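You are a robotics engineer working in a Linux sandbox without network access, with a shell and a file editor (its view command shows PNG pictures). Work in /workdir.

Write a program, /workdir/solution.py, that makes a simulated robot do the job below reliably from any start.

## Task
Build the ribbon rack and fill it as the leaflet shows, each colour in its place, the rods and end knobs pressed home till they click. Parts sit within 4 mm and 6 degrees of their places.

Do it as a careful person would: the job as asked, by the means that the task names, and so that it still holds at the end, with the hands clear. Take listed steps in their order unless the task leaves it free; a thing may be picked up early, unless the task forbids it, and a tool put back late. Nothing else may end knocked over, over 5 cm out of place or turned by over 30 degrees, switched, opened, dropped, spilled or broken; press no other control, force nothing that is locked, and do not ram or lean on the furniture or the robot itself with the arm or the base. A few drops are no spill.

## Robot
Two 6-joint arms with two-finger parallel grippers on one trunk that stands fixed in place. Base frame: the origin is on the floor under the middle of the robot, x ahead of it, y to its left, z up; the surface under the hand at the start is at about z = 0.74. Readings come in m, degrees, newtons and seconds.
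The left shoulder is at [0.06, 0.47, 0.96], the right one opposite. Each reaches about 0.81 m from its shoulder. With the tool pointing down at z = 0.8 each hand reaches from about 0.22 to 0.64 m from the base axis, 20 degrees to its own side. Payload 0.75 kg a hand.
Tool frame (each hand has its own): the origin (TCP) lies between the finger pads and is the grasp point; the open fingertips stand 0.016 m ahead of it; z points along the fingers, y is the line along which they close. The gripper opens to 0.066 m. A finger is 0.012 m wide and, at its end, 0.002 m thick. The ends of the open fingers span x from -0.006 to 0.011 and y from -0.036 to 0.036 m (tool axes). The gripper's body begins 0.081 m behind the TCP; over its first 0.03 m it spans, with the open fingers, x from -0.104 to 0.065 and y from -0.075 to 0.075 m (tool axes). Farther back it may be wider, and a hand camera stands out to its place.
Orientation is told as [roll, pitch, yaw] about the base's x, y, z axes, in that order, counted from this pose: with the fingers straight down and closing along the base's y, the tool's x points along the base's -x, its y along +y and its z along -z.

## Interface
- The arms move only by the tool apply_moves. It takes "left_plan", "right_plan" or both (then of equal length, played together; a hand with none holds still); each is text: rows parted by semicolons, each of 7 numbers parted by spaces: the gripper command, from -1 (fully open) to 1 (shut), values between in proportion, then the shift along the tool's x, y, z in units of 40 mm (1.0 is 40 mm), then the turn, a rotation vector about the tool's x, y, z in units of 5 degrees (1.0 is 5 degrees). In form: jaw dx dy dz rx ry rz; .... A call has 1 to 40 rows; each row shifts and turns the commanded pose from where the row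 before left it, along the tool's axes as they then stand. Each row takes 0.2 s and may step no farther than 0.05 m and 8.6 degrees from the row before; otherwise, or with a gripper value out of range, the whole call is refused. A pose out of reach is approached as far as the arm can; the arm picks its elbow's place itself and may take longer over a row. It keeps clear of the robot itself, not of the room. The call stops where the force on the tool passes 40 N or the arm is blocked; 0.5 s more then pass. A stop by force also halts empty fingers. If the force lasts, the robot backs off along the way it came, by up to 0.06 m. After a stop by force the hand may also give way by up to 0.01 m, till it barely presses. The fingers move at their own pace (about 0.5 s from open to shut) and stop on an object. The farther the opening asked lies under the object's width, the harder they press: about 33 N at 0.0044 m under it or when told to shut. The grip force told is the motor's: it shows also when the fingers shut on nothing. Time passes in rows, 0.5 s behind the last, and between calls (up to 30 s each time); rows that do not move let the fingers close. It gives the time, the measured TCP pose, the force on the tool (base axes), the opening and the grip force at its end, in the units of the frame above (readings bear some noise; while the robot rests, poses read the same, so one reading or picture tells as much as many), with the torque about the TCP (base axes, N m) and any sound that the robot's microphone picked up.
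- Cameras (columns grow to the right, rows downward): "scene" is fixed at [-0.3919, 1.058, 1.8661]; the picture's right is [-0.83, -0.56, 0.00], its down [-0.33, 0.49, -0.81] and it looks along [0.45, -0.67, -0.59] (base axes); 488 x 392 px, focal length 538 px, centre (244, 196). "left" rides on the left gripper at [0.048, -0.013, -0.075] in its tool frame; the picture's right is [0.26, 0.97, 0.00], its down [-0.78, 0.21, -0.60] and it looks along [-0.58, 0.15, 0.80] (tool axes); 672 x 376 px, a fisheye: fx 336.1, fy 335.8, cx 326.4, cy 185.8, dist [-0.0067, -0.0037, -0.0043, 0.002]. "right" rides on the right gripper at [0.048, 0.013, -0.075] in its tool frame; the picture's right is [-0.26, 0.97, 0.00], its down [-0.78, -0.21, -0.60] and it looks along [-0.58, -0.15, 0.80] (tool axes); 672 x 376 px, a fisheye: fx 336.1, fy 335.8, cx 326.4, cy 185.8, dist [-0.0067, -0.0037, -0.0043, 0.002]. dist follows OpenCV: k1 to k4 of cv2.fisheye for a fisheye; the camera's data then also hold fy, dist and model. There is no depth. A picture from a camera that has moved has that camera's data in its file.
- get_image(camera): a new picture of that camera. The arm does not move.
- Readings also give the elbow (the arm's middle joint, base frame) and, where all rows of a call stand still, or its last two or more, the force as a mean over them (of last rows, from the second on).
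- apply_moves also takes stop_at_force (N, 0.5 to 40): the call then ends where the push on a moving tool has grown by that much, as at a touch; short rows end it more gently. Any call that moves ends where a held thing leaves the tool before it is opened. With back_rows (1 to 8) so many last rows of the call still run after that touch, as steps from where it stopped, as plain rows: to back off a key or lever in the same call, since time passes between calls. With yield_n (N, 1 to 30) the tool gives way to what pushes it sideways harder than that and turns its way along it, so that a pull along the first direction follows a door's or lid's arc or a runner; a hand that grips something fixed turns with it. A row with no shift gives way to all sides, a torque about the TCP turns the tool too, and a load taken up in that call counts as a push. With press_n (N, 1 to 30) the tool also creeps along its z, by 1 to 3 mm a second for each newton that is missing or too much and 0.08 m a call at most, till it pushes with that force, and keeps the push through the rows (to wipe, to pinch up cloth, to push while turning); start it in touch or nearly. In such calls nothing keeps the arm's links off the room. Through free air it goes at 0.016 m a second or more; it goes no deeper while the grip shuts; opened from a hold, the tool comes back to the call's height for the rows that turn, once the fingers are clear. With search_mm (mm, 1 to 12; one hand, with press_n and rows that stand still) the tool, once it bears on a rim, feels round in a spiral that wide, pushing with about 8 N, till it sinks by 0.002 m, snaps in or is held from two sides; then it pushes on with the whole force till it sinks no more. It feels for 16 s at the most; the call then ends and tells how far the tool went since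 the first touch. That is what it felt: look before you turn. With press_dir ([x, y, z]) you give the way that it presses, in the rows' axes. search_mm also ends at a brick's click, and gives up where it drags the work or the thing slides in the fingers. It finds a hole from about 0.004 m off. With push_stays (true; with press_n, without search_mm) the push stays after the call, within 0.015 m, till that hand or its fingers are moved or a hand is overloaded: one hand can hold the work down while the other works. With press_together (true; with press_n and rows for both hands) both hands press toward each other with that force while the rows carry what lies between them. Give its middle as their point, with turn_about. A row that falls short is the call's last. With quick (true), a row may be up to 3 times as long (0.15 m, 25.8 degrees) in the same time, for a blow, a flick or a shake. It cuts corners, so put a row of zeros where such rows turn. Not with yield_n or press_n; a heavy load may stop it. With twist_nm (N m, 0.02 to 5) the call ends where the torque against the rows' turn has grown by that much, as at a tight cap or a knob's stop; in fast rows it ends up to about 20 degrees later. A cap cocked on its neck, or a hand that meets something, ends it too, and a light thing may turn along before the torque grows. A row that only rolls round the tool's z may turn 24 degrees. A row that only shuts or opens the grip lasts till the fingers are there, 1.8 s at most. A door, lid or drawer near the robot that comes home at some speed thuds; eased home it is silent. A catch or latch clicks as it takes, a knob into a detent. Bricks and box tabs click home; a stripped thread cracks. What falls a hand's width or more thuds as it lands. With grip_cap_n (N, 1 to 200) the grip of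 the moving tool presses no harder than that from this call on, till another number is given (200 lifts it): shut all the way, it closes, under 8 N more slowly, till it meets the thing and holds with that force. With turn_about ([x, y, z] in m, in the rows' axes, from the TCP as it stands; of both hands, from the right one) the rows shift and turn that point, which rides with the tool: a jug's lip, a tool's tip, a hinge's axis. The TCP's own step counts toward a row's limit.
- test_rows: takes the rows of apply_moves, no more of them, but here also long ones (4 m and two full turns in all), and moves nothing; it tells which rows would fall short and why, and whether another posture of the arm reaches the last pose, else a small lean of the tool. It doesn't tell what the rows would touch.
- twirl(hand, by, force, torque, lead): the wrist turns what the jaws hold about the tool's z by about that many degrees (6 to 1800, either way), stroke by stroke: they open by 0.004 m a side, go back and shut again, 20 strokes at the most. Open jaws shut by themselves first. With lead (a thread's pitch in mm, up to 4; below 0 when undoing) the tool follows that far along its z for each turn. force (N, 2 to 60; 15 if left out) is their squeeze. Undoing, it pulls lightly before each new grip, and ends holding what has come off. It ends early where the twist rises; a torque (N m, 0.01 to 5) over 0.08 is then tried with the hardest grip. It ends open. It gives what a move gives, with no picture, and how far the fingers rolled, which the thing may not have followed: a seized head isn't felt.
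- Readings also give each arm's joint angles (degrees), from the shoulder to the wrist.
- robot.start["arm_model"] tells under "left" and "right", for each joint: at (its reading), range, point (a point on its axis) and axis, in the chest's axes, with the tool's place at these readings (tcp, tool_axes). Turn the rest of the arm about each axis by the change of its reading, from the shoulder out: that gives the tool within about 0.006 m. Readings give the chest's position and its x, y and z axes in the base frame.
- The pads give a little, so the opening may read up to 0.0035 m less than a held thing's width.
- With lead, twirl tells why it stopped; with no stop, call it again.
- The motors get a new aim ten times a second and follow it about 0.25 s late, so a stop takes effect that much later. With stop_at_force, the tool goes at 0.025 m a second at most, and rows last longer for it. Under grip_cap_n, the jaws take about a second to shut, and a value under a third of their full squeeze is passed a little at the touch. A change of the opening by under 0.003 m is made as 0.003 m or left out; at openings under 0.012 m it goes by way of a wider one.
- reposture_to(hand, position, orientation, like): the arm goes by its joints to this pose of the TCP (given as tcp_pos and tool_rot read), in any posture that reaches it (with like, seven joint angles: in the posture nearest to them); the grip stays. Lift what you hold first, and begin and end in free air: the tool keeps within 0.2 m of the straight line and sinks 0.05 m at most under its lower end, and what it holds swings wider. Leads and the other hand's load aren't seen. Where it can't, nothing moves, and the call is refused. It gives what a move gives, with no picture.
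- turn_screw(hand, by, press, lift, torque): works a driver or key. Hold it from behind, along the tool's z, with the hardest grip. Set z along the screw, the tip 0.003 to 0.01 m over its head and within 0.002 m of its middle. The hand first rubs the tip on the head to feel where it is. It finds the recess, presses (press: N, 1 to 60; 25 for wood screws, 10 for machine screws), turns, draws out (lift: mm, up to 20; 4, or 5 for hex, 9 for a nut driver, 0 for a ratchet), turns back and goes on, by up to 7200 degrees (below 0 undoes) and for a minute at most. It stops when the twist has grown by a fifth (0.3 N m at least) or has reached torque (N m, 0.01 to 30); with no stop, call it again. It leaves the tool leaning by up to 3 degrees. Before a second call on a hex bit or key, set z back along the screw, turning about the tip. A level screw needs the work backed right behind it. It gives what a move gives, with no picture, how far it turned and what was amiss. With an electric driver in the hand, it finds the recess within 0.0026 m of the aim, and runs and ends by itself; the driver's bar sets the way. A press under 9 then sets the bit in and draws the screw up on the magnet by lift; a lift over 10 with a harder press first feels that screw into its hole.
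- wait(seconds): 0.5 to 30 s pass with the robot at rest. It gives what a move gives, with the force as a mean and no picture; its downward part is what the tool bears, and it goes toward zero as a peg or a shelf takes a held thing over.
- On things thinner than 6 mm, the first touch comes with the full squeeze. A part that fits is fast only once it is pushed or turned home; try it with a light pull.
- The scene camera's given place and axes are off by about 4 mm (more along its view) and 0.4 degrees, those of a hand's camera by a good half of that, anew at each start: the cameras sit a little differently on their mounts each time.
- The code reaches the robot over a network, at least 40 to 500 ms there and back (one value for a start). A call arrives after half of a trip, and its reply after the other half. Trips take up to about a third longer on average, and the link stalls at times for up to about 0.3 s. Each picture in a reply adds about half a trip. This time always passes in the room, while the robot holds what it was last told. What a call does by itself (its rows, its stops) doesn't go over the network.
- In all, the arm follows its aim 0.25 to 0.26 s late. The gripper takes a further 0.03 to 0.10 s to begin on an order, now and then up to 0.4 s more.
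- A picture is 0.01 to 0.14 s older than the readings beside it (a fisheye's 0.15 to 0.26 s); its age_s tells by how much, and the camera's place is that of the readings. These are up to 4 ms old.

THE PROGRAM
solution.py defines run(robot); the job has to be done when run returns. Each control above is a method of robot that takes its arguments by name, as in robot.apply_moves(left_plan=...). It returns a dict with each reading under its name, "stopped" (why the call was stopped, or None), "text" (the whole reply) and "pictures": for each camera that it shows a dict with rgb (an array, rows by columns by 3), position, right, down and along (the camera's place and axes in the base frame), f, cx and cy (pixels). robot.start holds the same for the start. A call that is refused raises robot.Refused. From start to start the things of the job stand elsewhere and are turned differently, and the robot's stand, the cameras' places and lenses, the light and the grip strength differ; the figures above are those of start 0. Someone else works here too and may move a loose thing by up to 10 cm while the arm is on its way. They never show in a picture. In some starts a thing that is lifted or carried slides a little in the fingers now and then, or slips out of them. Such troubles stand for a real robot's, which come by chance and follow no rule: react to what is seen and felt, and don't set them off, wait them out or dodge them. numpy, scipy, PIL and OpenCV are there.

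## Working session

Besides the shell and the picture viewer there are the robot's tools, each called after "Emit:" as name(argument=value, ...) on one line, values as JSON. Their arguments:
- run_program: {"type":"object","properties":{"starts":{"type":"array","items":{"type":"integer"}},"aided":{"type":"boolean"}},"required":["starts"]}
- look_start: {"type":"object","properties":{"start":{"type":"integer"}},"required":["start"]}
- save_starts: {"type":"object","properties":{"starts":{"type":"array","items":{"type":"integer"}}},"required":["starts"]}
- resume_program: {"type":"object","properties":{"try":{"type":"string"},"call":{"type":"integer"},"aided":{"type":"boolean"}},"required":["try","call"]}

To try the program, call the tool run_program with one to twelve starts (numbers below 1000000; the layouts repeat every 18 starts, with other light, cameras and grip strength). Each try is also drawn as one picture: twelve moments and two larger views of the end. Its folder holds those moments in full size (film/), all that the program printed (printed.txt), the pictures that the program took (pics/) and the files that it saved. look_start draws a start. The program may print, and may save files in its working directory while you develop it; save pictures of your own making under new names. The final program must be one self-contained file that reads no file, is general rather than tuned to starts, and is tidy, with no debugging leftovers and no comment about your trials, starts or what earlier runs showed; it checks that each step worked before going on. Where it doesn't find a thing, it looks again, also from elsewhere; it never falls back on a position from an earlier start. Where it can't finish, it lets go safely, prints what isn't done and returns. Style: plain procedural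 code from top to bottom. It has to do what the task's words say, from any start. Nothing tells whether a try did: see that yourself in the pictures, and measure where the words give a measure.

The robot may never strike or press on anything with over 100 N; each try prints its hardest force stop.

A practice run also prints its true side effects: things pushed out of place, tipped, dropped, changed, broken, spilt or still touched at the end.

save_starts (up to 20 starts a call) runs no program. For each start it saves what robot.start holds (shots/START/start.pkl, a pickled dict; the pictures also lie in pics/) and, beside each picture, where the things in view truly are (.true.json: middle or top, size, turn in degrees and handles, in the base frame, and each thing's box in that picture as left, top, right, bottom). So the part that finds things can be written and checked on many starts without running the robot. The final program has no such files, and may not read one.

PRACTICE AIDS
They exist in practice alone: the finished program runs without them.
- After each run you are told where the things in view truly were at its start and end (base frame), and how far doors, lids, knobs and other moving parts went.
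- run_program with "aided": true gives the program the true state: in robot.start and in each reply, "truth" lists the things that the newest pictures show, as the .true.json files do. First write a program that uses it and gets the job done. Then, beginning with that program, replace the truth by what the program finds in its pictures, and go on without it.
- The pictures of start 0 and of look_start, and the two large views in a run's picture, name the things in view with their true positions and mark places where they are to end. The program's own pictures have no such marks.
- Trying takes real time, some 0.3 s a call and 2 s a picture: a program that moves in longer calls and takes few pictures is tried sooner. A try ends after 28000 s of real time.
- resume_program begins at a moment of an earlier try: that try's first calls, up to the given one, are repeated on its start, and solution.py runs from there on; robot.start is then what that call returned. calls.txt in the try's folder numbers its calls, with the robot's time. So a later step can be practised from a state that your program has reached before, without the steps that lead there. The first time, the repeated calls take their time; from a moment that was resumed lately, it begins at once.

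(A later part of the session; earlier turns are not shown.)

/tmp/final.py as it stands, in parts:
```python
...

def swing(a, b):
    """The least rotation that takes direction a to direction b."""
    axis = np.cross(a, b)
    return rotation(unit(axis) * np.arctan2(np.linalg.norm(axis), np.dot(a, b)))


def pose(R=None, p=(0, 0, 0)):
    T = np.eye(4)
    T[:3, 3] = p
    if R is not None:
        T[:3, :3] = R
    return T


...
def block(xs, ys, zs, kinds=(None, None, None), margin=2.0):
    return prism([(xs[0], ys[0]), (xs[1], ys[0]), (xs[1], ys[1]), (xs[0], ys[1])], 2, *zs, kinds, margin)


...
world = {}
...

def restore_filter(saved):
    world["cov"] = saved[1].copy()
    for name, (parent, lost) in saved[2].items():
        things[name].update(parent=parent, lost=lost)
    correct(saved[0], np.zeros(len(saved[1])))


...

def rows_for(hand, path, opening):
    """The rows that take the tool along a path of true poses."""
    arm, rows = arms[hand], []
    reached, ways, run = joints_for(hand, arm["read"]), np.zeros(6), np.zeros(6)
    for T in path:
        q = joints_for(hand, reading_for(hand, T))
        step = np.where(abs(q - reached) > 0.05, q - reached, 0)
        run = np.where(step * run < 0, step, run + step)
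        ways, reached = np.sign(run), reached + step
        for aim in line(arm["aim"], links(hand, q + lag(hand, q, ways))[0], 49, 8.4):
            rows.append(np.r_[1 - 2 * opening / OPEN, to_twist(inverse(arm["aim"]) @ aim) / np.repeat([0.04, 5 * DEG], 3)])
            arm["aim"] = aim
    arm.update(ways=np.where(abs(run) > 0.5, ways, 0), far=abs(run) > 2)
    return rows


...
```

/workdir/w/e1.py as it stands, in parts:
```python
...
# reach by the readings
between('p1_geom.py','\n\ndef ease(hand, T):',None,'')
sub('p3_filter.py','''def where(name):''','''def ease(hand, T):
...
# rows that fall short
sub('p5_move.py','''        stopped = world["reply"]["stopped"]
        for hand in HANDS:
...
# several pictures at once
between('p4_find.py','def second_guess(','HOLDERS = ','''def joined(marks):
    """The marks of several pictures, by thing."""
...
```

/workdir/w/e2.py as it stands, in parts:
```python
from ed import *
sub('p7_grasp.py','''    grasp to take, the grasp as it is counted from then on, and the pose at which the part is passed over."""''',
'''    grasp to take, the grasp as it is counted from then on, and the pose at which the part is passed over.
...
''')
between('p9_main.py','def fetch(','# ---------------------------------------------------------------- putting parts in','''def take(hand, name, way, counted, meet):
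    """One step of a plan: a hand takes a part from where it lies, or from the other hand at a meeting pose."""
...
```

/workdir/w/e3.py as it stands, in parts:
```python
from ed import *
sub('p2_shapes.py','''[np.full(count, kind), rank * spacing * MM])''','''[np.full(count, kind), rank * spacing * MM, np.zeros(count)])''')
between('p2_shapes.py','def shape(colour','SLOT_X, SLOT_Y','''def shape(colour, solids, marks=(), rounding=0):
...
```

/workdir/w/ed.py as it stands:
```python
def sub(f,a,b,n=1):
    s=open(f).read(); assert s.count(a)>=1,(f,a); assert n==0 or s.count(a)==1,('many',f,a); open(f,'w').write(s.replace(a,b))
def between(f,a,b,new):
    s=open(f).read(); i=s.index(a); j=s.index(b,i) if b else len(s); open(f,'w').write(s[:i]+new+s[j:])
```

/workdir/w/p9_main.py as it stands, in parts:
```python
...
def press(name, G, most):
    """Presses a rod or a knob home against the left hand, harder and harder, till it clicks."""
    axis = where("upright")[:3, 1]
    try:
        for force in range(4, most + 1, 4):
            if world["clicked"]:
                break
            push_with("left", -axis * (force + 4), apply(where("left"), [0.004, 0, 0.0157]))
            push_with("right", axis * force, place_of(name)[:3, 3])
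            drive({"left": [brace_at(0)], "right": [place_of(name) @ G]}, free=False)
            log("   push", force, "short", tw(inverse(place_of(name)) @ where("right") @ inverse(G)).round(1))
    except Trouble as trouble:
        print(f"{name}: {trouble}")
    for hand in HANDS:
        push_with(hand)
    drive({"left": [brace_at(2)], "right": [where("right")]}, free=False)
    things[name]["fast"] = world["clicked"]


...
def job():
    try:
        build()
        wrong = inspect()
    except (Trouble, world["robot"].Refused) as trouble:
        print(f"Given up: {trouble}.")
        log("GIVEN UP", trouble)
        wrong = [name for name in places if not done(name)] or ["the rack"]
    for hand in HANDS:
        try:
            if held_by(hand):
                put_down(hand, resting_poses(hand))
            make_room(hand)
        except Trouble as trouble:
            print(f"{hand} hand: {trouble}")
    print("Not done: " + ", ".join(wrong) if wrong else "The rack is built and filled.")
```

```bash
cd /workdir/w; sed -n '1,325p;388,540p' p3_filter.py
```

```text
# ---------------------------------------------------------------- the filter
# Each thing has a pose on its parent (None: the room) and six places in the covariance, for a small twist
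# in its own frame. A hand's parent pose is what its readings and its arm's errors give.

ARM_SPREAD = np.r_[np.full(6, 2 * DEG), np.full(4, 0.7 * DEG), np.full(3, 10 * MM), np.full(3, 4 * MM),
                   np.full(3, 0.7 * DEG)]       # joint offsets, sag of four joints, arm's place, tool's place
WOBBLE = np.r_[np.full(3, 0.7 * MM), np.full(3, 0.2 * DEG)]     # what these errors leave unexplained
READ_MOUNT = {"left": from_twist(np.array([0.0477, -0.0126, -0.0738, -0.5434, -0.419, 1.2644])),
              "right": from_twist(np.array([0.0477, 0.0128, -0.0753, -0.448, -0.583, 1.7593]))}
MOUNT = {hand: pose(READ_MOUNT[hand][:3, :3], [0.048, 0.013 * SIDE[hand], -0.0757]) for hand in HANDS}

things = {}
arms = {}
world = {}


def spread(mm, degrees, axes=None):
    """A covariance from spreads along and about some axes."""
    A = adjoint(pose(axes))
    return A @ np.diag(np.r_[np.ones(3) * mm * MM, np.ones(3) * degrees * DEG] ** 2) @ A.T


def reserve(count):
    size = len(world["cov"])
    world["cov"] = np.pad(world["cov"], (0, count))
    return slice(size, size + count)


def put(name, parent, T, cov, form=None):
    """Sets a thing's pose anew, forgetting what was known of it."""
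    if name not in things:
        things[name] = {"at": reserve(6), "shape": form}
    thing = things[name]
    thing.update(parent=parent, pose=T, lost=False)
    world["cov"][thing["at"], :] = world["cov"][:, thing["at"]] = 0
    world["cov"][thing["at"], thing["at"]] = cov


def loosen(name, cov):
    world["cov"][things[name]["at"], things[name]["at"]] += cov


def relax(name, home, keep, cov):
    """Lets a thing's pose fall back toward a home, about which it varies by cov; keep is the share that stays."""
    thing = things[name]
    thing["pose"] = home @ from_twist(to_twist(inverse(home) @ thing["pose"]) * keep)
    world["cov"][thing["at"], :] *= keep
    world["cov"][:, thing["at"]] *= keep
    loosen(name, cov * (1 - keep ** 2))


def true_tool(hand, read):
    """Where the tool is at a reading, and how that depends on the arm's errors (a twist in the room)."""
    errors = arms[hand]["errors"]
    q = joints_for(hand, read)
    ideal, points, axes = links(hand, q)
    weight = np.einsum("ij,ij->i", np.cross(ideal[:3, 3] - ideal[:3, 2] * 0.1 - points, Z), axes)
    sag = np.zeros((6, 4))
    sag[1:5] = np.diag(weight[1:5] / [0.5, 0.3, 0.1, 0.1])
    bent, points, axes = links(hand, q + (errors[:6] + sag @ errors[6:10]) / DEG)
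    T = moved(bent @ inverse(ideal) @ read, errors[10:13]) @ from_twist(errors[13:])
    joints = np.column_stack([np.cross(points + errors[10:13], axes), axes]).T
    return T, np.hstack([joints, joints @ sag, np.eye(6, 3), adjoint(T)])


def ease(hand, T):
    """How many degrees the nearest joint is from a limit or a singular posture when the tool is truly at T;
    below 0, it is out of reach."""
    errors = arms[hand]["errors"]
    q = joints_for(hand, moved(T @ from_twist(-errors[13:]), -errors[10:13])) - errors[:6] / DEG
    return min(68 - q[1], q[2] - 26, 150 - q[2], 120 - abs(q[3]), q[4] - 12, 118 - q[4], 168 - abs(q[5]))


def where(name):
    if name is None:
        return np.eye(4)
    return (arms[name]["tool"] if name in HANDS else where(things[name]["parent"])) @ things[name]["pose"]


def on(parent, name):
    """A thing's pose in another thing's frame."""
    return inverse(where(parent)) @ where(name)


def riding(name, carrier):
    return name is not None and (name == carrier or riding(things[name]["parent"], carrier))


def root(name):
    """The thing, on the table or in a hand, on which a thing rides."""
    parent = things[name]["parent"]
    return name if parent is None or parent in HANDS else root(parent)


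def lost(name):
    return things[root(name)]["lost"]


def family(carrier):
    """A thing and all that rides on it."""
    return [name for name in things if riding(name, carrier)]


def dependence(name):
    """How a thing's pose, as a twist in the room, depends on the filter's state."""
    A = np.zeros((6, len(world["cov"])))
    while name is not None:
        A[:, things[name]["at"]] = adjoint(where(name))
        if name in HANDS:
            A[:, arms[name]["at"]] = arms[name]["slopes"]
        name = things[name]["parent"]
    return A


def relation(name, against):
    """How a thing's pose relative to another thing, as a twist in its own frame, depends on the state."""
    return adjoint(inverse(where(name))) @ (dependence(name) - dependence(against))


def doubt(name, against):
    A = relation(name, against)
    return A @ world["cov"] @ A.T


def hand_over(name, parent):
    """Lets a thing ride on another parent from now on."""
    thing, A, cov = things[name], relation(name, parent), world["cov"]
    rows = A @ cov
    rows[:, thing["at"]] = rows @ A.T
    cov[thing["at"], :], cov[:, thing["at"]] = rows, rows.T
    thing.update(pose=on(parent, name), parent=parent)


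def measure(name, against, T, cov):
    """Corrects the filter by a thing's pose on another thing, known to within cov."""
    A = relation(name, against)
    gain = world["cov"] @ A.T @ np.linalg.inv(A @ world["cov"] @ A.T + cov)
    correct(snapshot(), gain @ to_twist(inverse(on(against, name)) @ T))
    world["cov"] = world["cov"] - gain @ (A @ world["cov"])


def snapshot():
    return {n: t["pose"] for n, t in things.items()}, {h: a["errors"] for h, a in arms.items()}


def correct(start, change):
    """Sets the state to a snapshot plus a change."""
    for name, T in start[0].items():
        step = change[things[name]["at"]]
        things[name]["pose"] = T @ from_twist(step) if step.any() else T
    for hand, arm in arms.items():
        arm["errors"] = start[1][hand] + change[arm["at"]]
        arm["tool"], arm["slopes"] = true_tool(hand, arm["read"])


def note_pose(hand, read):
    """Takes a new reading of a tool's pose; the unexplained error is renewed as the arm moves."""
    arm = arms[hand]
    distance, angle = apart(arm["read"], read)
    relax(hand, np.eye(4), np.exp(-(distance + angle * 0.003) / 0.06 - 0.01), np.diag(WOBBLE ** 2))
    arm["read"] = read
    arm["tool"], arm["slopes"] = true_tool(hand, read)


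def read_pose(reply, hand):
    roll, pitch, yaw = reply[hand + "_tool_rot"]
    return pose(turn(Z, yaw) @ turn(Y, pitch) @ turn(X, roll) @ DOWN, reply[hand + "_tcp_pos"])


def note_gap(hand, gap):
    arms[hand]["gap"] = gap
    for side in (-1, 1):
        things[f"{hand} finger {side}"]["pose"] = pose(None, Y * side * gap / 2)


def start_filter(reply):
    for table in (things, arms, world):
        table.clear()
    world.update(cov=np.zeros((0, 0)), white={})
    for hand in HANDS:
        read = read_pose(reply, hand)
        arm = arms[hand] = {"at": reserve(len(ARM_SPREAD)), "errors": np.zeros(len(ARM_SPREAD)), "read": read}
        arm["tool"], arm["slopes"] = true_tool(hand, read)
        cov = np.diag(ARM_SPREAD ** 2)
        tip = np.hstack([np.eye(3), -skew(read[:3, 3])]) @ arm["slopes"]      # the tool's place is off by a few mm only
        gain = cov @ tip.T @ np.linalg.inv(tip @ cov @ tip.T + np.eye(3) * (9 * MM) ** 2)
        world["cov"][arm["at"], arm["at"]] = cov - gain @ tip @ cov
        put(hand, None, np.eye(4), np.diag(WOBBLE ** 2), hand_shape())
        put(hand + " eye", hand, MOUNT[hand], spread(2.2, 0.25))
        for side in (-1, 1):
            put(f"{hand} finger {side}", hand, np.eye(4), spread(0, 0), finger_shape(side, True))
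        note_gap(hand, reply[hand + "_finger_gap"])


# ---------------------------------------------------------------- pictures

# log(red / green), log(blue / green) against the table's grey: mean, spread along and across the way from
# grey to that mean; then the least and the most brightness against the table's.
COLOURS = {
    "lit walnut": (0.36, -0.32, 0.12, 0.055, 0.08, 1.1), "shaded walnut": (0.12, -0.34, 0.06, 0.08, 0.05, 0.33),
    "beech": (0.26, -0.44, 0.11, 0.05, 0.3, 3.0),
    "felt": (-0.42, -0.28, 0.14, 0.07, 0.15, 1.5), "plywood": (0.27, -0.33, 0.1, 0.05, 0.2, 1.1),
    "finger": (0.03, -0.06, 0.08, 0.08, 0.0, 0.75), "black": (0.02, -0.04, 0.07, 0.07, 0.0, 0.75),
    "red": (1.0, -0.02, 0.3, 0.12, 0.1, 2.0), "orange": (0.55, -0.85, 0.25, 0.12, 0.2, 2.5),
    "yellow": (0.16, -1.1, 0.35, 0.1, 0.2, 2.5), "green": (-0.65, -0.62, 0.25, 0.12, 0.1, 2.0),
    "blue": (-0.5, 0.5, 0.22, 0.12, 0.1, 2.0), "purple": (0.42, 0.72, 0.25, 0.12, 0.1, 2.0),
    "pink": (0.58, 0.24, 0.2, 0.1, 0.25, 2.5), "teal": (-0.85, -0.06, 0.3, 0.09, 0.1, 2.0)}
BLENDS = {"walnut": ("lit walnut", "shaded walnut"),
          "ribbon": ("red", "orange", "yellow", "green", "blue", "purple", "pink", "teal")}
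NO_MARKS = np.zeros((0, 4))


def project(lens, points):
    """Pixels of points in the camera's frame."""
    radius = np.hypot(points[..., 0], points[..., 1]) + 1e-12
    angle = np.arctan2(radius, points[..., 2])
    scale = angle * np.polyval(np.r_[lens["dist"][::-1], 1], np.minimum(angle, 1.4) ** 2) / radius
    return points[..., :2] * scale[..., None] * [lens["f"], lens["fy"]] + [lens["cx"], lens["cy"]]


def pixel_step(lens, points, directions):
    """Pixels that points move for each metre along directions."""
    return (project(lens, points + directions * 1e-5) - project(lens, points)) / 1e-5


def in_frame(view, pixels, border=3):
    size = np.array(view["image"].shape[1::-1])
    inside = ((pixels > border) & (pixels < size - 1 - border)).all(-1)
    return inside & (np.linalg.norm(pixels - [view["lens"]["cx"], view["lens"]["cy"]], axis=-1) < 345)


def sample(image, pixels):
    flat = pixels.reshape(-1, 2).astype(np.float32)
    rows = np.pad(flat, ((0, -len(flat) % 256 + 256), (0, 0))).reshape(-1, 256, 2)
    values = cv2.remap(image, rows, None, cv2.INTER_LINEAR, borderMode=cv2.BORDER_REPLICATE)
    return values.reshape(-1, *image.shape[2:])[:len(flat)].reshape(pixels.shape[:-1] + image.shape[2:])


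def tint(rgb):
    """Two logarithmic colour ratios and the logarithm of the brightness."""
    logs = np.log(rgb + 8.0)
    return np.stack([logs[..., 0] - logs[..., 1], logs[..., 2] - logs[..., 1], np.log(rgb.mean(-1) + 2.0)], -1)


def likeness(tints, colour):
    """From 0 to 1: how well tints (against the table's) go with a colour."""
    if colour in BLENDS:
        return np.max([likeness(tints, one) for one in BLENDS[colour]], axis=0)
    red, blue, along, across, dark, bright = COLOURS[colour]
    way = unit([red, blue])
    a, b = tints[..., 0] - red, tints[..., 1] - blue
    off = ((a * way[0] + b * way[1]) / along) ** 2 + ((b * way[0] - a * way[1]) / across) ** 2
    light = np.maximum(0, np.maximum(np.log(dark + 1e-3) - tints[..., 2], tints[..., 2] - np.log(bright)))
    return 1 / (1 + ((off + (light / 0.1) ** 2) / 6) ** 2)


def crosses(solid, eye, rays, lengths):
    """Which rays from the eye pass through a solid before they end."""
    skin = 0.3 * MM
    if "planes" in solid:
        planes, offsets, near, far = solid["planes"], solid["offsets"] - skin, 0, lengths
    else:
        axis, start = solid["axis"], eye - solid["start"]
        planes = np.array([-axis, axis])
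        offsets = planes @ solid["start"] + [-skin, solid["length"] - skin]
        flat, start = rays - np.outer(rays @ axis, axis), start - axis * (start @ axis)
        a, b = (flat ** 2).sum(1) + 1e-12, flat @ start
        root = np.sqrt(np.maximum(b * b - a * (start @ start - (solid["radius"] - skin) ** 2), 0))
        near, far = np.maximum((-b - root) / a, 0), np.minimum((-b + root) / a, lengths)
    slopes = rays @ planes.T + 1e-12
    meets = (offsets - planes @ eye) / slopes
    return np.maximum(near, np.where(slopes < 0, meets, -9).max(1)) < np.minimum(far, np.where(slopes > 0, meets, 9).min(1))


def hidden(hand, points, names):
    """Which points, in the frame of a hand's camera, lie behind one of these things."""
    lengths = np.linalg.norm(points, axis=1)
    rays = points / lengths[:, None]
    covered = np.zeros(len(points), bool)
    camera = inverse(where(hand + " eye"))
    for name in names if len(points) else ():
        T = camera @ where(name)
        eye = inverse(T)[:3, 3]
        for solid in things[name]["shape"]["solids"]:
            centre = apply(T, solid["centre"])
            ahead = rays @ centre
            near = np.flatnonzero((centre @ centre - np.maximum(ahead, 0) ** 2 < solid["reach"] ** 2)
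                                  & (lengths > ahead - solid["reach"]) & ~covered)
            if len(near):
                covered[near] = crosses(solid, eye, rays[near] @ T[:3, :3], lengths[near])
    return covered


def facing_edges(form, eye):
    """The edge points of a shape that face an eye: place, direction, way out, kind (OUTLINE if against the
    background), the spacing that they stand for and the edge's rounding."""
    rows = [form["edges"]]
    for solid in form["solids"]:
        if solid.get("sides"):
            axis, to_eye = solid["axis"], eye - solid["start"]
            to_eye = to_eye - axis * (to_eye @ axis)
            cosine = min(solid["radius"] / np.linalg.norm(to_eye), 1)
            for side in (-1, 1):
                out = unit(to_eye) * cosine + side * np.cross(axis, unit(to_eye)) * np.sqrt(1 - cosine ** 2)
                a = (solid["start"] + out * solid["radius"]) / MM
                rows.append(straight_edge(a, a + axis * solid["length"] / MM, out + 0.3 * unit(to_eye),
                                          out - 0.3 * unit(to_eye), OUTLINE))
    rows = np.vstack(rows)
    sight = eye - rows[:, :3]
    sight /= np.linalg.norm(sight, axis=1)[:, None]
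    a, b, kind = (sight * rows[:, 6:9]).sum(1), (sight * rows[:, 9:12]).sum(1), rows[:, 12]
    if form["colour"] == "finger":
        return rows[:, :3], rows[:, 3:6], rows[:, 6:9], np.full(len(rows), OUTLINE), rows[:, 13], rows[:, 14]
    outline = (a * b < 0) & (kind != HOLLOW)
    keep = outline | ((kind == CREASE) & (np.minimum(a, b) > 0.12)) | ((kind == HOLLOW) & (a > 0.25))
    corner = (rows[:, 6:9] + rows[:, 9:12]) / (1 + (rows[:, 6:9] * rows[:, 9:12]).sum(1))[:, None]
    out = np.where(outline[:, None], rows[:, 6:9] * abs(b)[:, None] + rows[:, 9:12] * abs(a)[:, None], corner)
    out /= np.linalg.norm(out, axis=1)[:, None]
    points = rows[:, :3] + (out - corner) * rows[:, 14:]
    out = np.where((kind == HOLLOW)[:, None], rows[:, 9:12], out)
    return points[keep], rows[keep, 3:6], out[keep], np.where(outline, OUTLINE, kind)[keep], *rows[keep, 13:].T


    tints = [tint(side) - view["white"] for side in (inner, outer)]
    for number, name in enumerate(names):
        rows = edges["thing"] == number
        inside, outside = (likeness(t[rows], things[name]["shape"]["colour"]) for t in tints)
        kind, darker = edges["kind"][rows, None], (tints[1] - tints[0])[rows, :, 2] < -0.03
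        score[rows] *= np.select([(kind == OUTLINE) | (kind == FAINT), kind == CREASE],
                                 [(0.1 + 0.9 * inside) * (1 - 0.4 * outside), 0.7 * np.minimum(inside, outside)],
                                 (0.2 + 0.8 * inside) * darker)
    score *= (peak > before) & (peak >= after) & (abs(offsets) < widths[:, None])
    best = np.argsort(-score, axis=1)[:, :3]
    return np.take_along_axis(offsets, best, 1), np.take_along_axis(score, best, 1)


def edge_slopes(view, edges, relative):
    """How far the edge points have moved across their edges, and how that depends on their things' twists."""
    T = np.array(relative)[edges["thing"]]
    points = np.einsum("nij,nj->ni", T[:, :3, :3], edges["local"]) + T[:, :3, 3]
    pixels = project(view["lens"], points)
    pull = np.column_stack([((project(view["lens"], points + T[:, :3, k] * 1e-5) - pixels) * edges["normals"]).sum(1)
                            for k in range(3)]) / 1e-5
    return ((pixels - edges["pixels"]) * edges["normals"]).sum(1), np.hstack([pull, np.cross(edges["local"], pull)])


def settle(view, names):
    """Fits these things' edges to the picture and corrects the filter's poses. Gives the covariance that
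    follows and each thing's marks: for each edge point its pixel, its kind and whether it was found."""
    eye, count = view["hand"] + " eye", len(names)
    start, cov = snapshot(), world["cov"]
    model_error = block_diag(*[spread(0.08, 0.1) if "finger" in name else spread(0.15, 0.1) for name in names])
    extra, change, after = np.zeros(6 * count), np.zeros(len(cov)), None
    for stage in range(4):
        A = np.vstack([relation(name, eye) for name in names])
        before = A @ cov @ A.T + model_error
        edges = visible_edges(view, names)
        thing = edges["thing"]
        if len(thing) == 0:
            return cov, {name: NO_MARKS for name in names}
        slopes = edge_slopes(view, edges, [on(eye, name) for name in names])[1]
        own = before.reshape(count, 6, count, 6)[np.arange(count), :, np.arange(count)]
        doubts = np.sqrt(np.einsum("ni,nij,nj->n", slopes, own[thing], slopes))
        widths = np.clip((3 * doubts + 2).clip(0, 18) / 2 ** stage, 3, None)
        offsets, scores = edge_candidates(view, edges, names, widths)
        for sharpen in (0.6, 0.4, 0.28):
            relative = [on(eye, name) @ from_twist(extra[6 * k:6 * k + 6]) for k, name in enumerate(names)]
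            gone, slopes = edge_slopes(view, edges, relative)
            misses = offsets - gone[:, None]
            weights = scores / (1 + (misses / (widths * sharpen)[:, None]) ** 2) ** 2
            best = weights.argmax(1)[:, None]
            miss, weight, score = (np.take_along_axis(v, best, 1)[:, 0] for v in (misses, weights, scores))
            weighted = slopes * (weight / (widths * 0.3) ** 2)[:, None]
            H = block_diag(*[weighted[thing == k].T @ slopes[thing == k] for k in range(count)])
            pull = np.concatenate([weighted[thing == k].T @ miss[thing == k] for k in range(count)])
            mixing = np.linalg.inv(np.eye(6 * count) + H @ before)
            force = mixing @ (pull + H @ (A @ change + extra))
            change, extra = cov @ (A.T @ force), model_error @ force
            correct(start, change)
        if widths.max() <= 3:
            break
    after = cov - cov @ A.T @ (mixing @ H) @ A @ cov
    good = (abs(miss) < 1.2) & (score > 0.15)
    marks = np.column_stack([edges["pixels"], edges["kind"], good])
    counted = (edges["kind"] != HOLLOW) | ~np.isin(names, KNOBS)[thing]      # a knob's hole is judged apart
    return (after + after.T) / 2, {name: marks[counted & (thing == k)] for k, name in enumerate(names)}


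def support(marks, kinds=(OUTLINE, HOLLOW, FAINT)):
    """How many edge points of these kinds should show, and which share of them was found."""
    marks = marks[np.isin(marks[:, 2], kinds)]
    count = np.where((marks[:, 2] == FAINT) & (marks[:, 3] == 0), 0.35, 1).sum()
    return count, marks[:, 3].sum() / max(1, count)


def agreement(marks, name):
    """For a thing and all that rides on it: edge points found less those missed, and the share found."""
    points, share = support(np.vstack([NO_MARKS] + [rows for other, rows in marks.items() if riding(other, name)]))
    return points * (2 * share - 1), share if points >= 12 else 1


def evidence(marks, name):
    """What speaks for a guess at a thing's pose: its agreement, the creases found, and the edges of other things
    that it leaves in sight."""
    others = sum(max(0, agreement({other: rows}, other)[0]) for other, rows in marks.items() if not riding(other, name))
    return agreement(marks, name)[0] + others + sum(rows[rows[:, 2] == CREASE, 3].sum() for rows in marks.values())


def pixel_doubts(view, names):
    """For each thing of which the picture should show enough: by how many pixels its edges may be off."""
    eye, edges = view["hand"] + " eye", visible_edges(view, names)
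    slopes = edge_slopes(view, edges, [on(eye, name) for name in names])[1]
    own = [slopes[edges["thing"] == k] for k in range(len(names))]
    return {name: np.sqrt(((rows @ doubt(name, eye)) * rows).sum(1).mean())
            for name, rows in zip(names, own) if len(rows) >= 6}


def fit(view, sought=()):
    """Corrects the filter by a picture, beginning with the sought things and those whose places in it are best
    known, each with all that rides on it. Things whose edges aren't where they should be are left out."""
    hand, view["marks"] = view["hand"], {}
    unseen = (OTHER[hand], hand) if arms[hand]["gap"] < 8 * MM else OTHER[hand]
    left = [name for name, thing in things.items() if thing["shape"] and len(thing["shape"]["edges"])
            and not lost(name) and not name.startswith(unseen)]
    for first in (True, False):
        doubts = pixel_doubts(view, left) if left else {}
        least = min([value for name, value in doubts.items() if things[name]["parent"] != hand], default=0)
        limit = np.clip(1.25 * least, 5, 12) if first and not sought else 5
        roots = {root(name) for name, value in doubts.items() if value < limit}
        names = [name for name in doubts if root(name) in roots or any(riding(name, one) for one in sought)]
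        left = [name for name in doubts if name not in names]
        start = snapshot()
        while names:
            cov, marks = settle(view, names)
            view["marks"].update(marks)
            poor = [name for name in names if support(marks[name])[1] < (0.5 if doubts[name] < 3 else 0.65)
                    or root(name) not in sought and agreement(marks, root(name))[1] < 0.6]
            if not poor:
                world["cov"] = cov
                break
            correct(start, np.zeros(len(cov)))
            names = [name for name in names if name not in poor]


def plane_pixels(view, points):
    """Pixels of points of the room, and whether the picture shows them past the fingers."""
    local = apply(inverse(where(view["hand"] + " eye")), points)
    pixels = project(view["lens"], local)
    return pixels, in_frame(view, pixels) & (local[..., 2] > 0) & (sample(view["fingers"], pixels) < 0.5)


def make_view(hand, picture):
    """Takes in a hand's picture with the reading that comes with it."""
    axes = np.column_stack([picture["right"], picture["down"], picture["along"]])
    u, _, v = np.linalg.svd(axes)
    note_pose(hand, pose(u @ v, picture["position"]) @ inverse(READ_MOUNT[hand]))
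    view = {"hand": hand, "read": arms[hand]["read"], "marks": {},
            "lens": {key: picture[key] for key in ("f", "fy", "cx", "cy", "dist")},
            "image": cv2.GaussianBlur(picture["rgb"].astype(np.float32), (0, 0), 0.6)}
    fingers = [f"{hand} finger {side}" for side in (-1, 1)]
    view["fingers"] = paint(view, fingers, 5 if hand in world["white"] else 16)
    xs, ys = np.meshgrid(np.arange(0.3, 0.66, 0.008), np.arange(-0.6, 0.55, 0.008))
    pixels, shown = plane_pixels(view, np.column_stack([xs.ravel(), ys.ravel(), np.full(xs.size, TABLE)]))
    tints = tint(sample(view["image"], pixels[shown]))
    tints = tints[(tints[:, 2] > np.log(55)) & (tints[:, 2] < np.log(215))]
    white = world["white"].get(hand, np.array([0, 0.03, np.log(130)]))
    for window in (0.06, 0.04) if hand in world["white"] else (0.22, 0.12, 0.06):
        grey = tints[np.linalg.norm(tints[:, :2] - white[:2], axis=1) < window]
        if len(grey) > 150:
            white = np.median(grey, axis=0)
    world["white"].setdefault(hand, white)
    view["white"] = white.astype(np.float32)
    return view
```

```bash
cd /workdir/w; cat > /tmp/e.py <<'E'
from ed import *
import re
def rename(f,func,old,new):
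    s=open(f).read(); i=s.index('def %s('%func); j=s.find('\n\n\n',i); j=len(s) if j<0 else j
    body=s[i:j]; parts=re.split(r'(""".*?""")',body,flags=re.S)
    body=''.join(p if p.startswith('"""') else re.sub(r'(?<![\w."])%s\b(?!["(])'%old,new,p) for p in parts)
    open(f,'w').write(s[:i]+body+s[j:])
between('p1_geom.py','def swing(','def pose(','')
rename('p1_geom.py','joints_for','lift','stoop')
rename('p2_shapes.py','finger_shape','line','outline')
rename('p3_filter.py','crosses','root','chord')
rename('p3_filter.py','crosses','skin','margin')
rename('p3_filter.py','edge_candidates','line','across')
rename('p4_find.py','scan','evidence','matches')
rename('p4_find.py','restore_filter','lost','missing')
sub('p4_find.py','update(parent=parent, missing=missing)','update(parent=parent, lost=missing)')
rename('p5_move.py','rows_for','run','stretch')
rename('p5_move.py','listen','line','row')
rename('p7_grasp.py','meeting','level','wanted')
sub('p3_filter.py','extra, change, after = np.zeros(6 * count), np.zeros(len(cov)), None','extra, change = np.zeros(6 * count), np.zeros(len(cov))')
sub('p9_main.py','''        except Trouble as trouble:
            print(f"{hand} hand: {trouble}")''','''        except (Trouble, world["robot"].Refused) as trouble:
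            print(f"{hand} hand: {trouble}")''')
E
PYTHONPATH=. python3 /tmp/e.py; sed -i "s/replace('    job()\\\\n\\\\n\\\\ndef job():\\\\n','')/replace('    job()\\\\n\\\\n\\\\ndef job():\\\\n','').replace('world[\"robot\"].Refused','robot.Refused')/" final.py; cp /tmp/final.py /tmp/final0.py; python3 final.py /tmp/final.py; diff /tmp/final0.py /tmp/final.py | grep '^>' ; awk 'length>128 {print FILENAME": "FNR": "$0}' p[1-9]_*.py | grep -v " log("; tail -42 /tmp/final.py
```

```text
unused: ['run'] twice: []
2435 lines; longest 134 over 130: 2
>     stoop = ARM_BEND - rise - upper
>     bend = 90 - stoop - rise + lower
>     M = (turn(Z, waist) @ turn(Y, stoop + bend - 90)).T @ T[:3, :3] @ FLANGE.T
>     return np.array([s * waist, stoop, bend, s * np.arctan2(M[1, 0], -M[2, 0]) / DEG,
>     for outline in FINGER_OUTLINE if outlined else []:
>         outline = np.array(outline) * mirror
>         for a, b in zip(outline, outline[1:]):
>     margin = 0.3 * MM
>         planes, offsets, near, far = solid["planes"], solid["offsets"] - margin, 0, lengths
>         offsets = planes @ solid["start"] + [-margin, solid["length"] - margin]
>         chord = np.sqrt(np.maximum(b * b - a * (start @ start - (solid["radius"] - margin) ** 2), 0))
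>         near, far = np.maximum((-b - chord) / a, 0), np.minimum((-b + chord) / a, lengths)
>     across = edges["pixels"][:, None] + steps[:, None] * normals
>     rgb = sum(sample(view["image"], across + side * normals[..., ::-1] * [-1, 1]) for side in (-1, 0, 1)) / 3
>     extra, change = np.zeros(6 * count), np.zeros(len(cov))
>     matches = {colour: ((2 * likeness(tints, colour) - 1) * shown).astype(np.float32)
>             scores = scores + cv2.matchTemplate(matches[colour], template, cv2.TM_CCORR) / len(matches)
>     for name, (parent, missing) in saved[2].items():
>         things[name].update(parent=parent, lost=missing)
>     reached, ways, stretch = joints_for(hand, arm["read"]), np.zeros(6), np.zeros(6)
>         stretch = np.where(step * stretch < 0, step, stretch + step)
>         ways, reached = np.sign(stretch), reached + step
>     arm.update(ways=np.where(abs(stretch) > 0.5, ways, 0), far=abs(stretch) > 2)
>     sounds = " ".join(row for row in reply["text"].split("\n") if row.startswith("heard"))
>     wanted = np.column_stack([-Z, -Y, np.cross(Z, Y)])
>     poses = [pose(turn(Y, -ahead) @ turn(Z, yaw) @ turn(X, bank) @ wanted @ own.T, [x, 0, 0.99])
>     except (Trouble, robot.Refused) as trouble:
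>         except (Trouble, robot.Refused) as trouble:
p2_shapes.py: 152:     cradles += [block((-56, 56), (y - 5, y + 5), (6, 24.5)) for y in (-15.5, 15.5)] + [block((-127, -99), (-184, -58), (6, 18.5))]
p7_grasp.py: 33:         return ([style((0, -18, 0), 90, lean, depth, 11.4, abs(35 - lean) / 200) for lean, depth in ((20, 8), (35, 9), (50, 11))]
p7_grasp.py: 34:                 + [style((0, -1.5, 0), -90, lean, depth, 21.4, 0, last=False) for lean, depth in ((0, 5), (15, 5), (30, 7), (15, 10))]
p8_job.py: 210:             tools = [B @ pose(turn(Z, np.clip(yaw, -PINCH_TWIST, PINCH_TWIST)) @ G[:3, :3], G[:3, 3]) for B, yaw in zip(path, yawed)]
    raise Trouble(f"the {name} would not go in")


# ---------------------------------------------------------------- the job

def inspect():
    """Looks at the rack from both sides. Gives the parts that are not in their places."""
    counts = {name: np.zeros(2) for name in places}
    for hand, azimuth in (("right", 50), ("left", -40)):
        make_room(OTHER[hand])
        travel({hand: plan_gaze(hand, apply(where("base"), [0, 0.02, 0.05]), 0.3, azimuth, 45)}, {hand: OPEN})
        for name, marks in look_at_rack(hand).items():
            points, share = support(marks)
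            counts[name] = counts.get(name, 0) + np.array([points, points * share])
    return [name for name in places if not done(name) or counts[name][1] < 0.4 * counts[name][0] - 4]


def build():
    survey()
    list_places()
    place_base()
    for name in places:
        install(name)


def run(robot):
    start_arms(robot)
    add_parts()
    try:
        build()
        wrong = inspect()
    except (Trouble, robot.Refused) as trouble:
        print(f"Given up: {trouble}.")
        wrong = [name for name in places if not done(name)] or ["the rack"]
    for hand in HANDS:
        try:
            if held_by(hand):
                put_down(hand, resting_poses(hand))
            make_room(hand)
        except (Trouble, robot.Refused) as trouble:
            print(f"{hand} hand: {trouble}")
    print("Not done: " + ", ".join(wrong) if wrong else "The rack is built and filled.")
```

```bash
cd /workdir/w; cat > /tmp/e.py <<'E'
from ed import *
sub('p2_shapes.py','''for y in (-15.5, 15.5)] + [block((-127, -99), (-184, -58), (6, 18.5))]
''','''for y in (-15.5, 15.5)]
    cradles += [block((-127, -99), (-184, -58), (6, 18.5))]
''')
sub('p7_grasp.py','''11.4, abs(35 - lean) / 200) for lean, depth in ((20, 8), (35, 9), (50, 11))]
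''','''11.4, abs(35 - lean) / 200)
                 for lean, depth in ((20, 8), (35, 9), (50, 11))]
''')
sub('p7_grasp.py','''21.4, 0, last=False) for lean, depth in ((0, 5), (15, 5), (30, 7), (15, 10))]
''','''21.4, 0, last=False)
                   for lean, depth in ((0, 5), (15, 5), (30, 7), (15, 10))]
''')
sub('p8_job.py','''G[:3, 3]) for B, yaw in zip(path, yawed)]
''','''G[:3, 3])
                     for B, yaw in zip(path, yawed)]
''')
E
PYTHONPATH=. python3 /tmp/e.py; python3 final.py; cp p[1-9]_*.py final.py ../bak/ctx14/; cp ../solution.py ../bak/ctx14/final_a.py; grep -nE "open\(|pickle|log\(|mark\(|truth|start[0-9]" ../solution.py | grep -v "np.log"
```

```text
unused: ['run'] twice: []
2439 lines; longest 128 over 130: 0
536:# log(red / green), log(blue / green) against the table's grey: mean, spread along and across the way from
```

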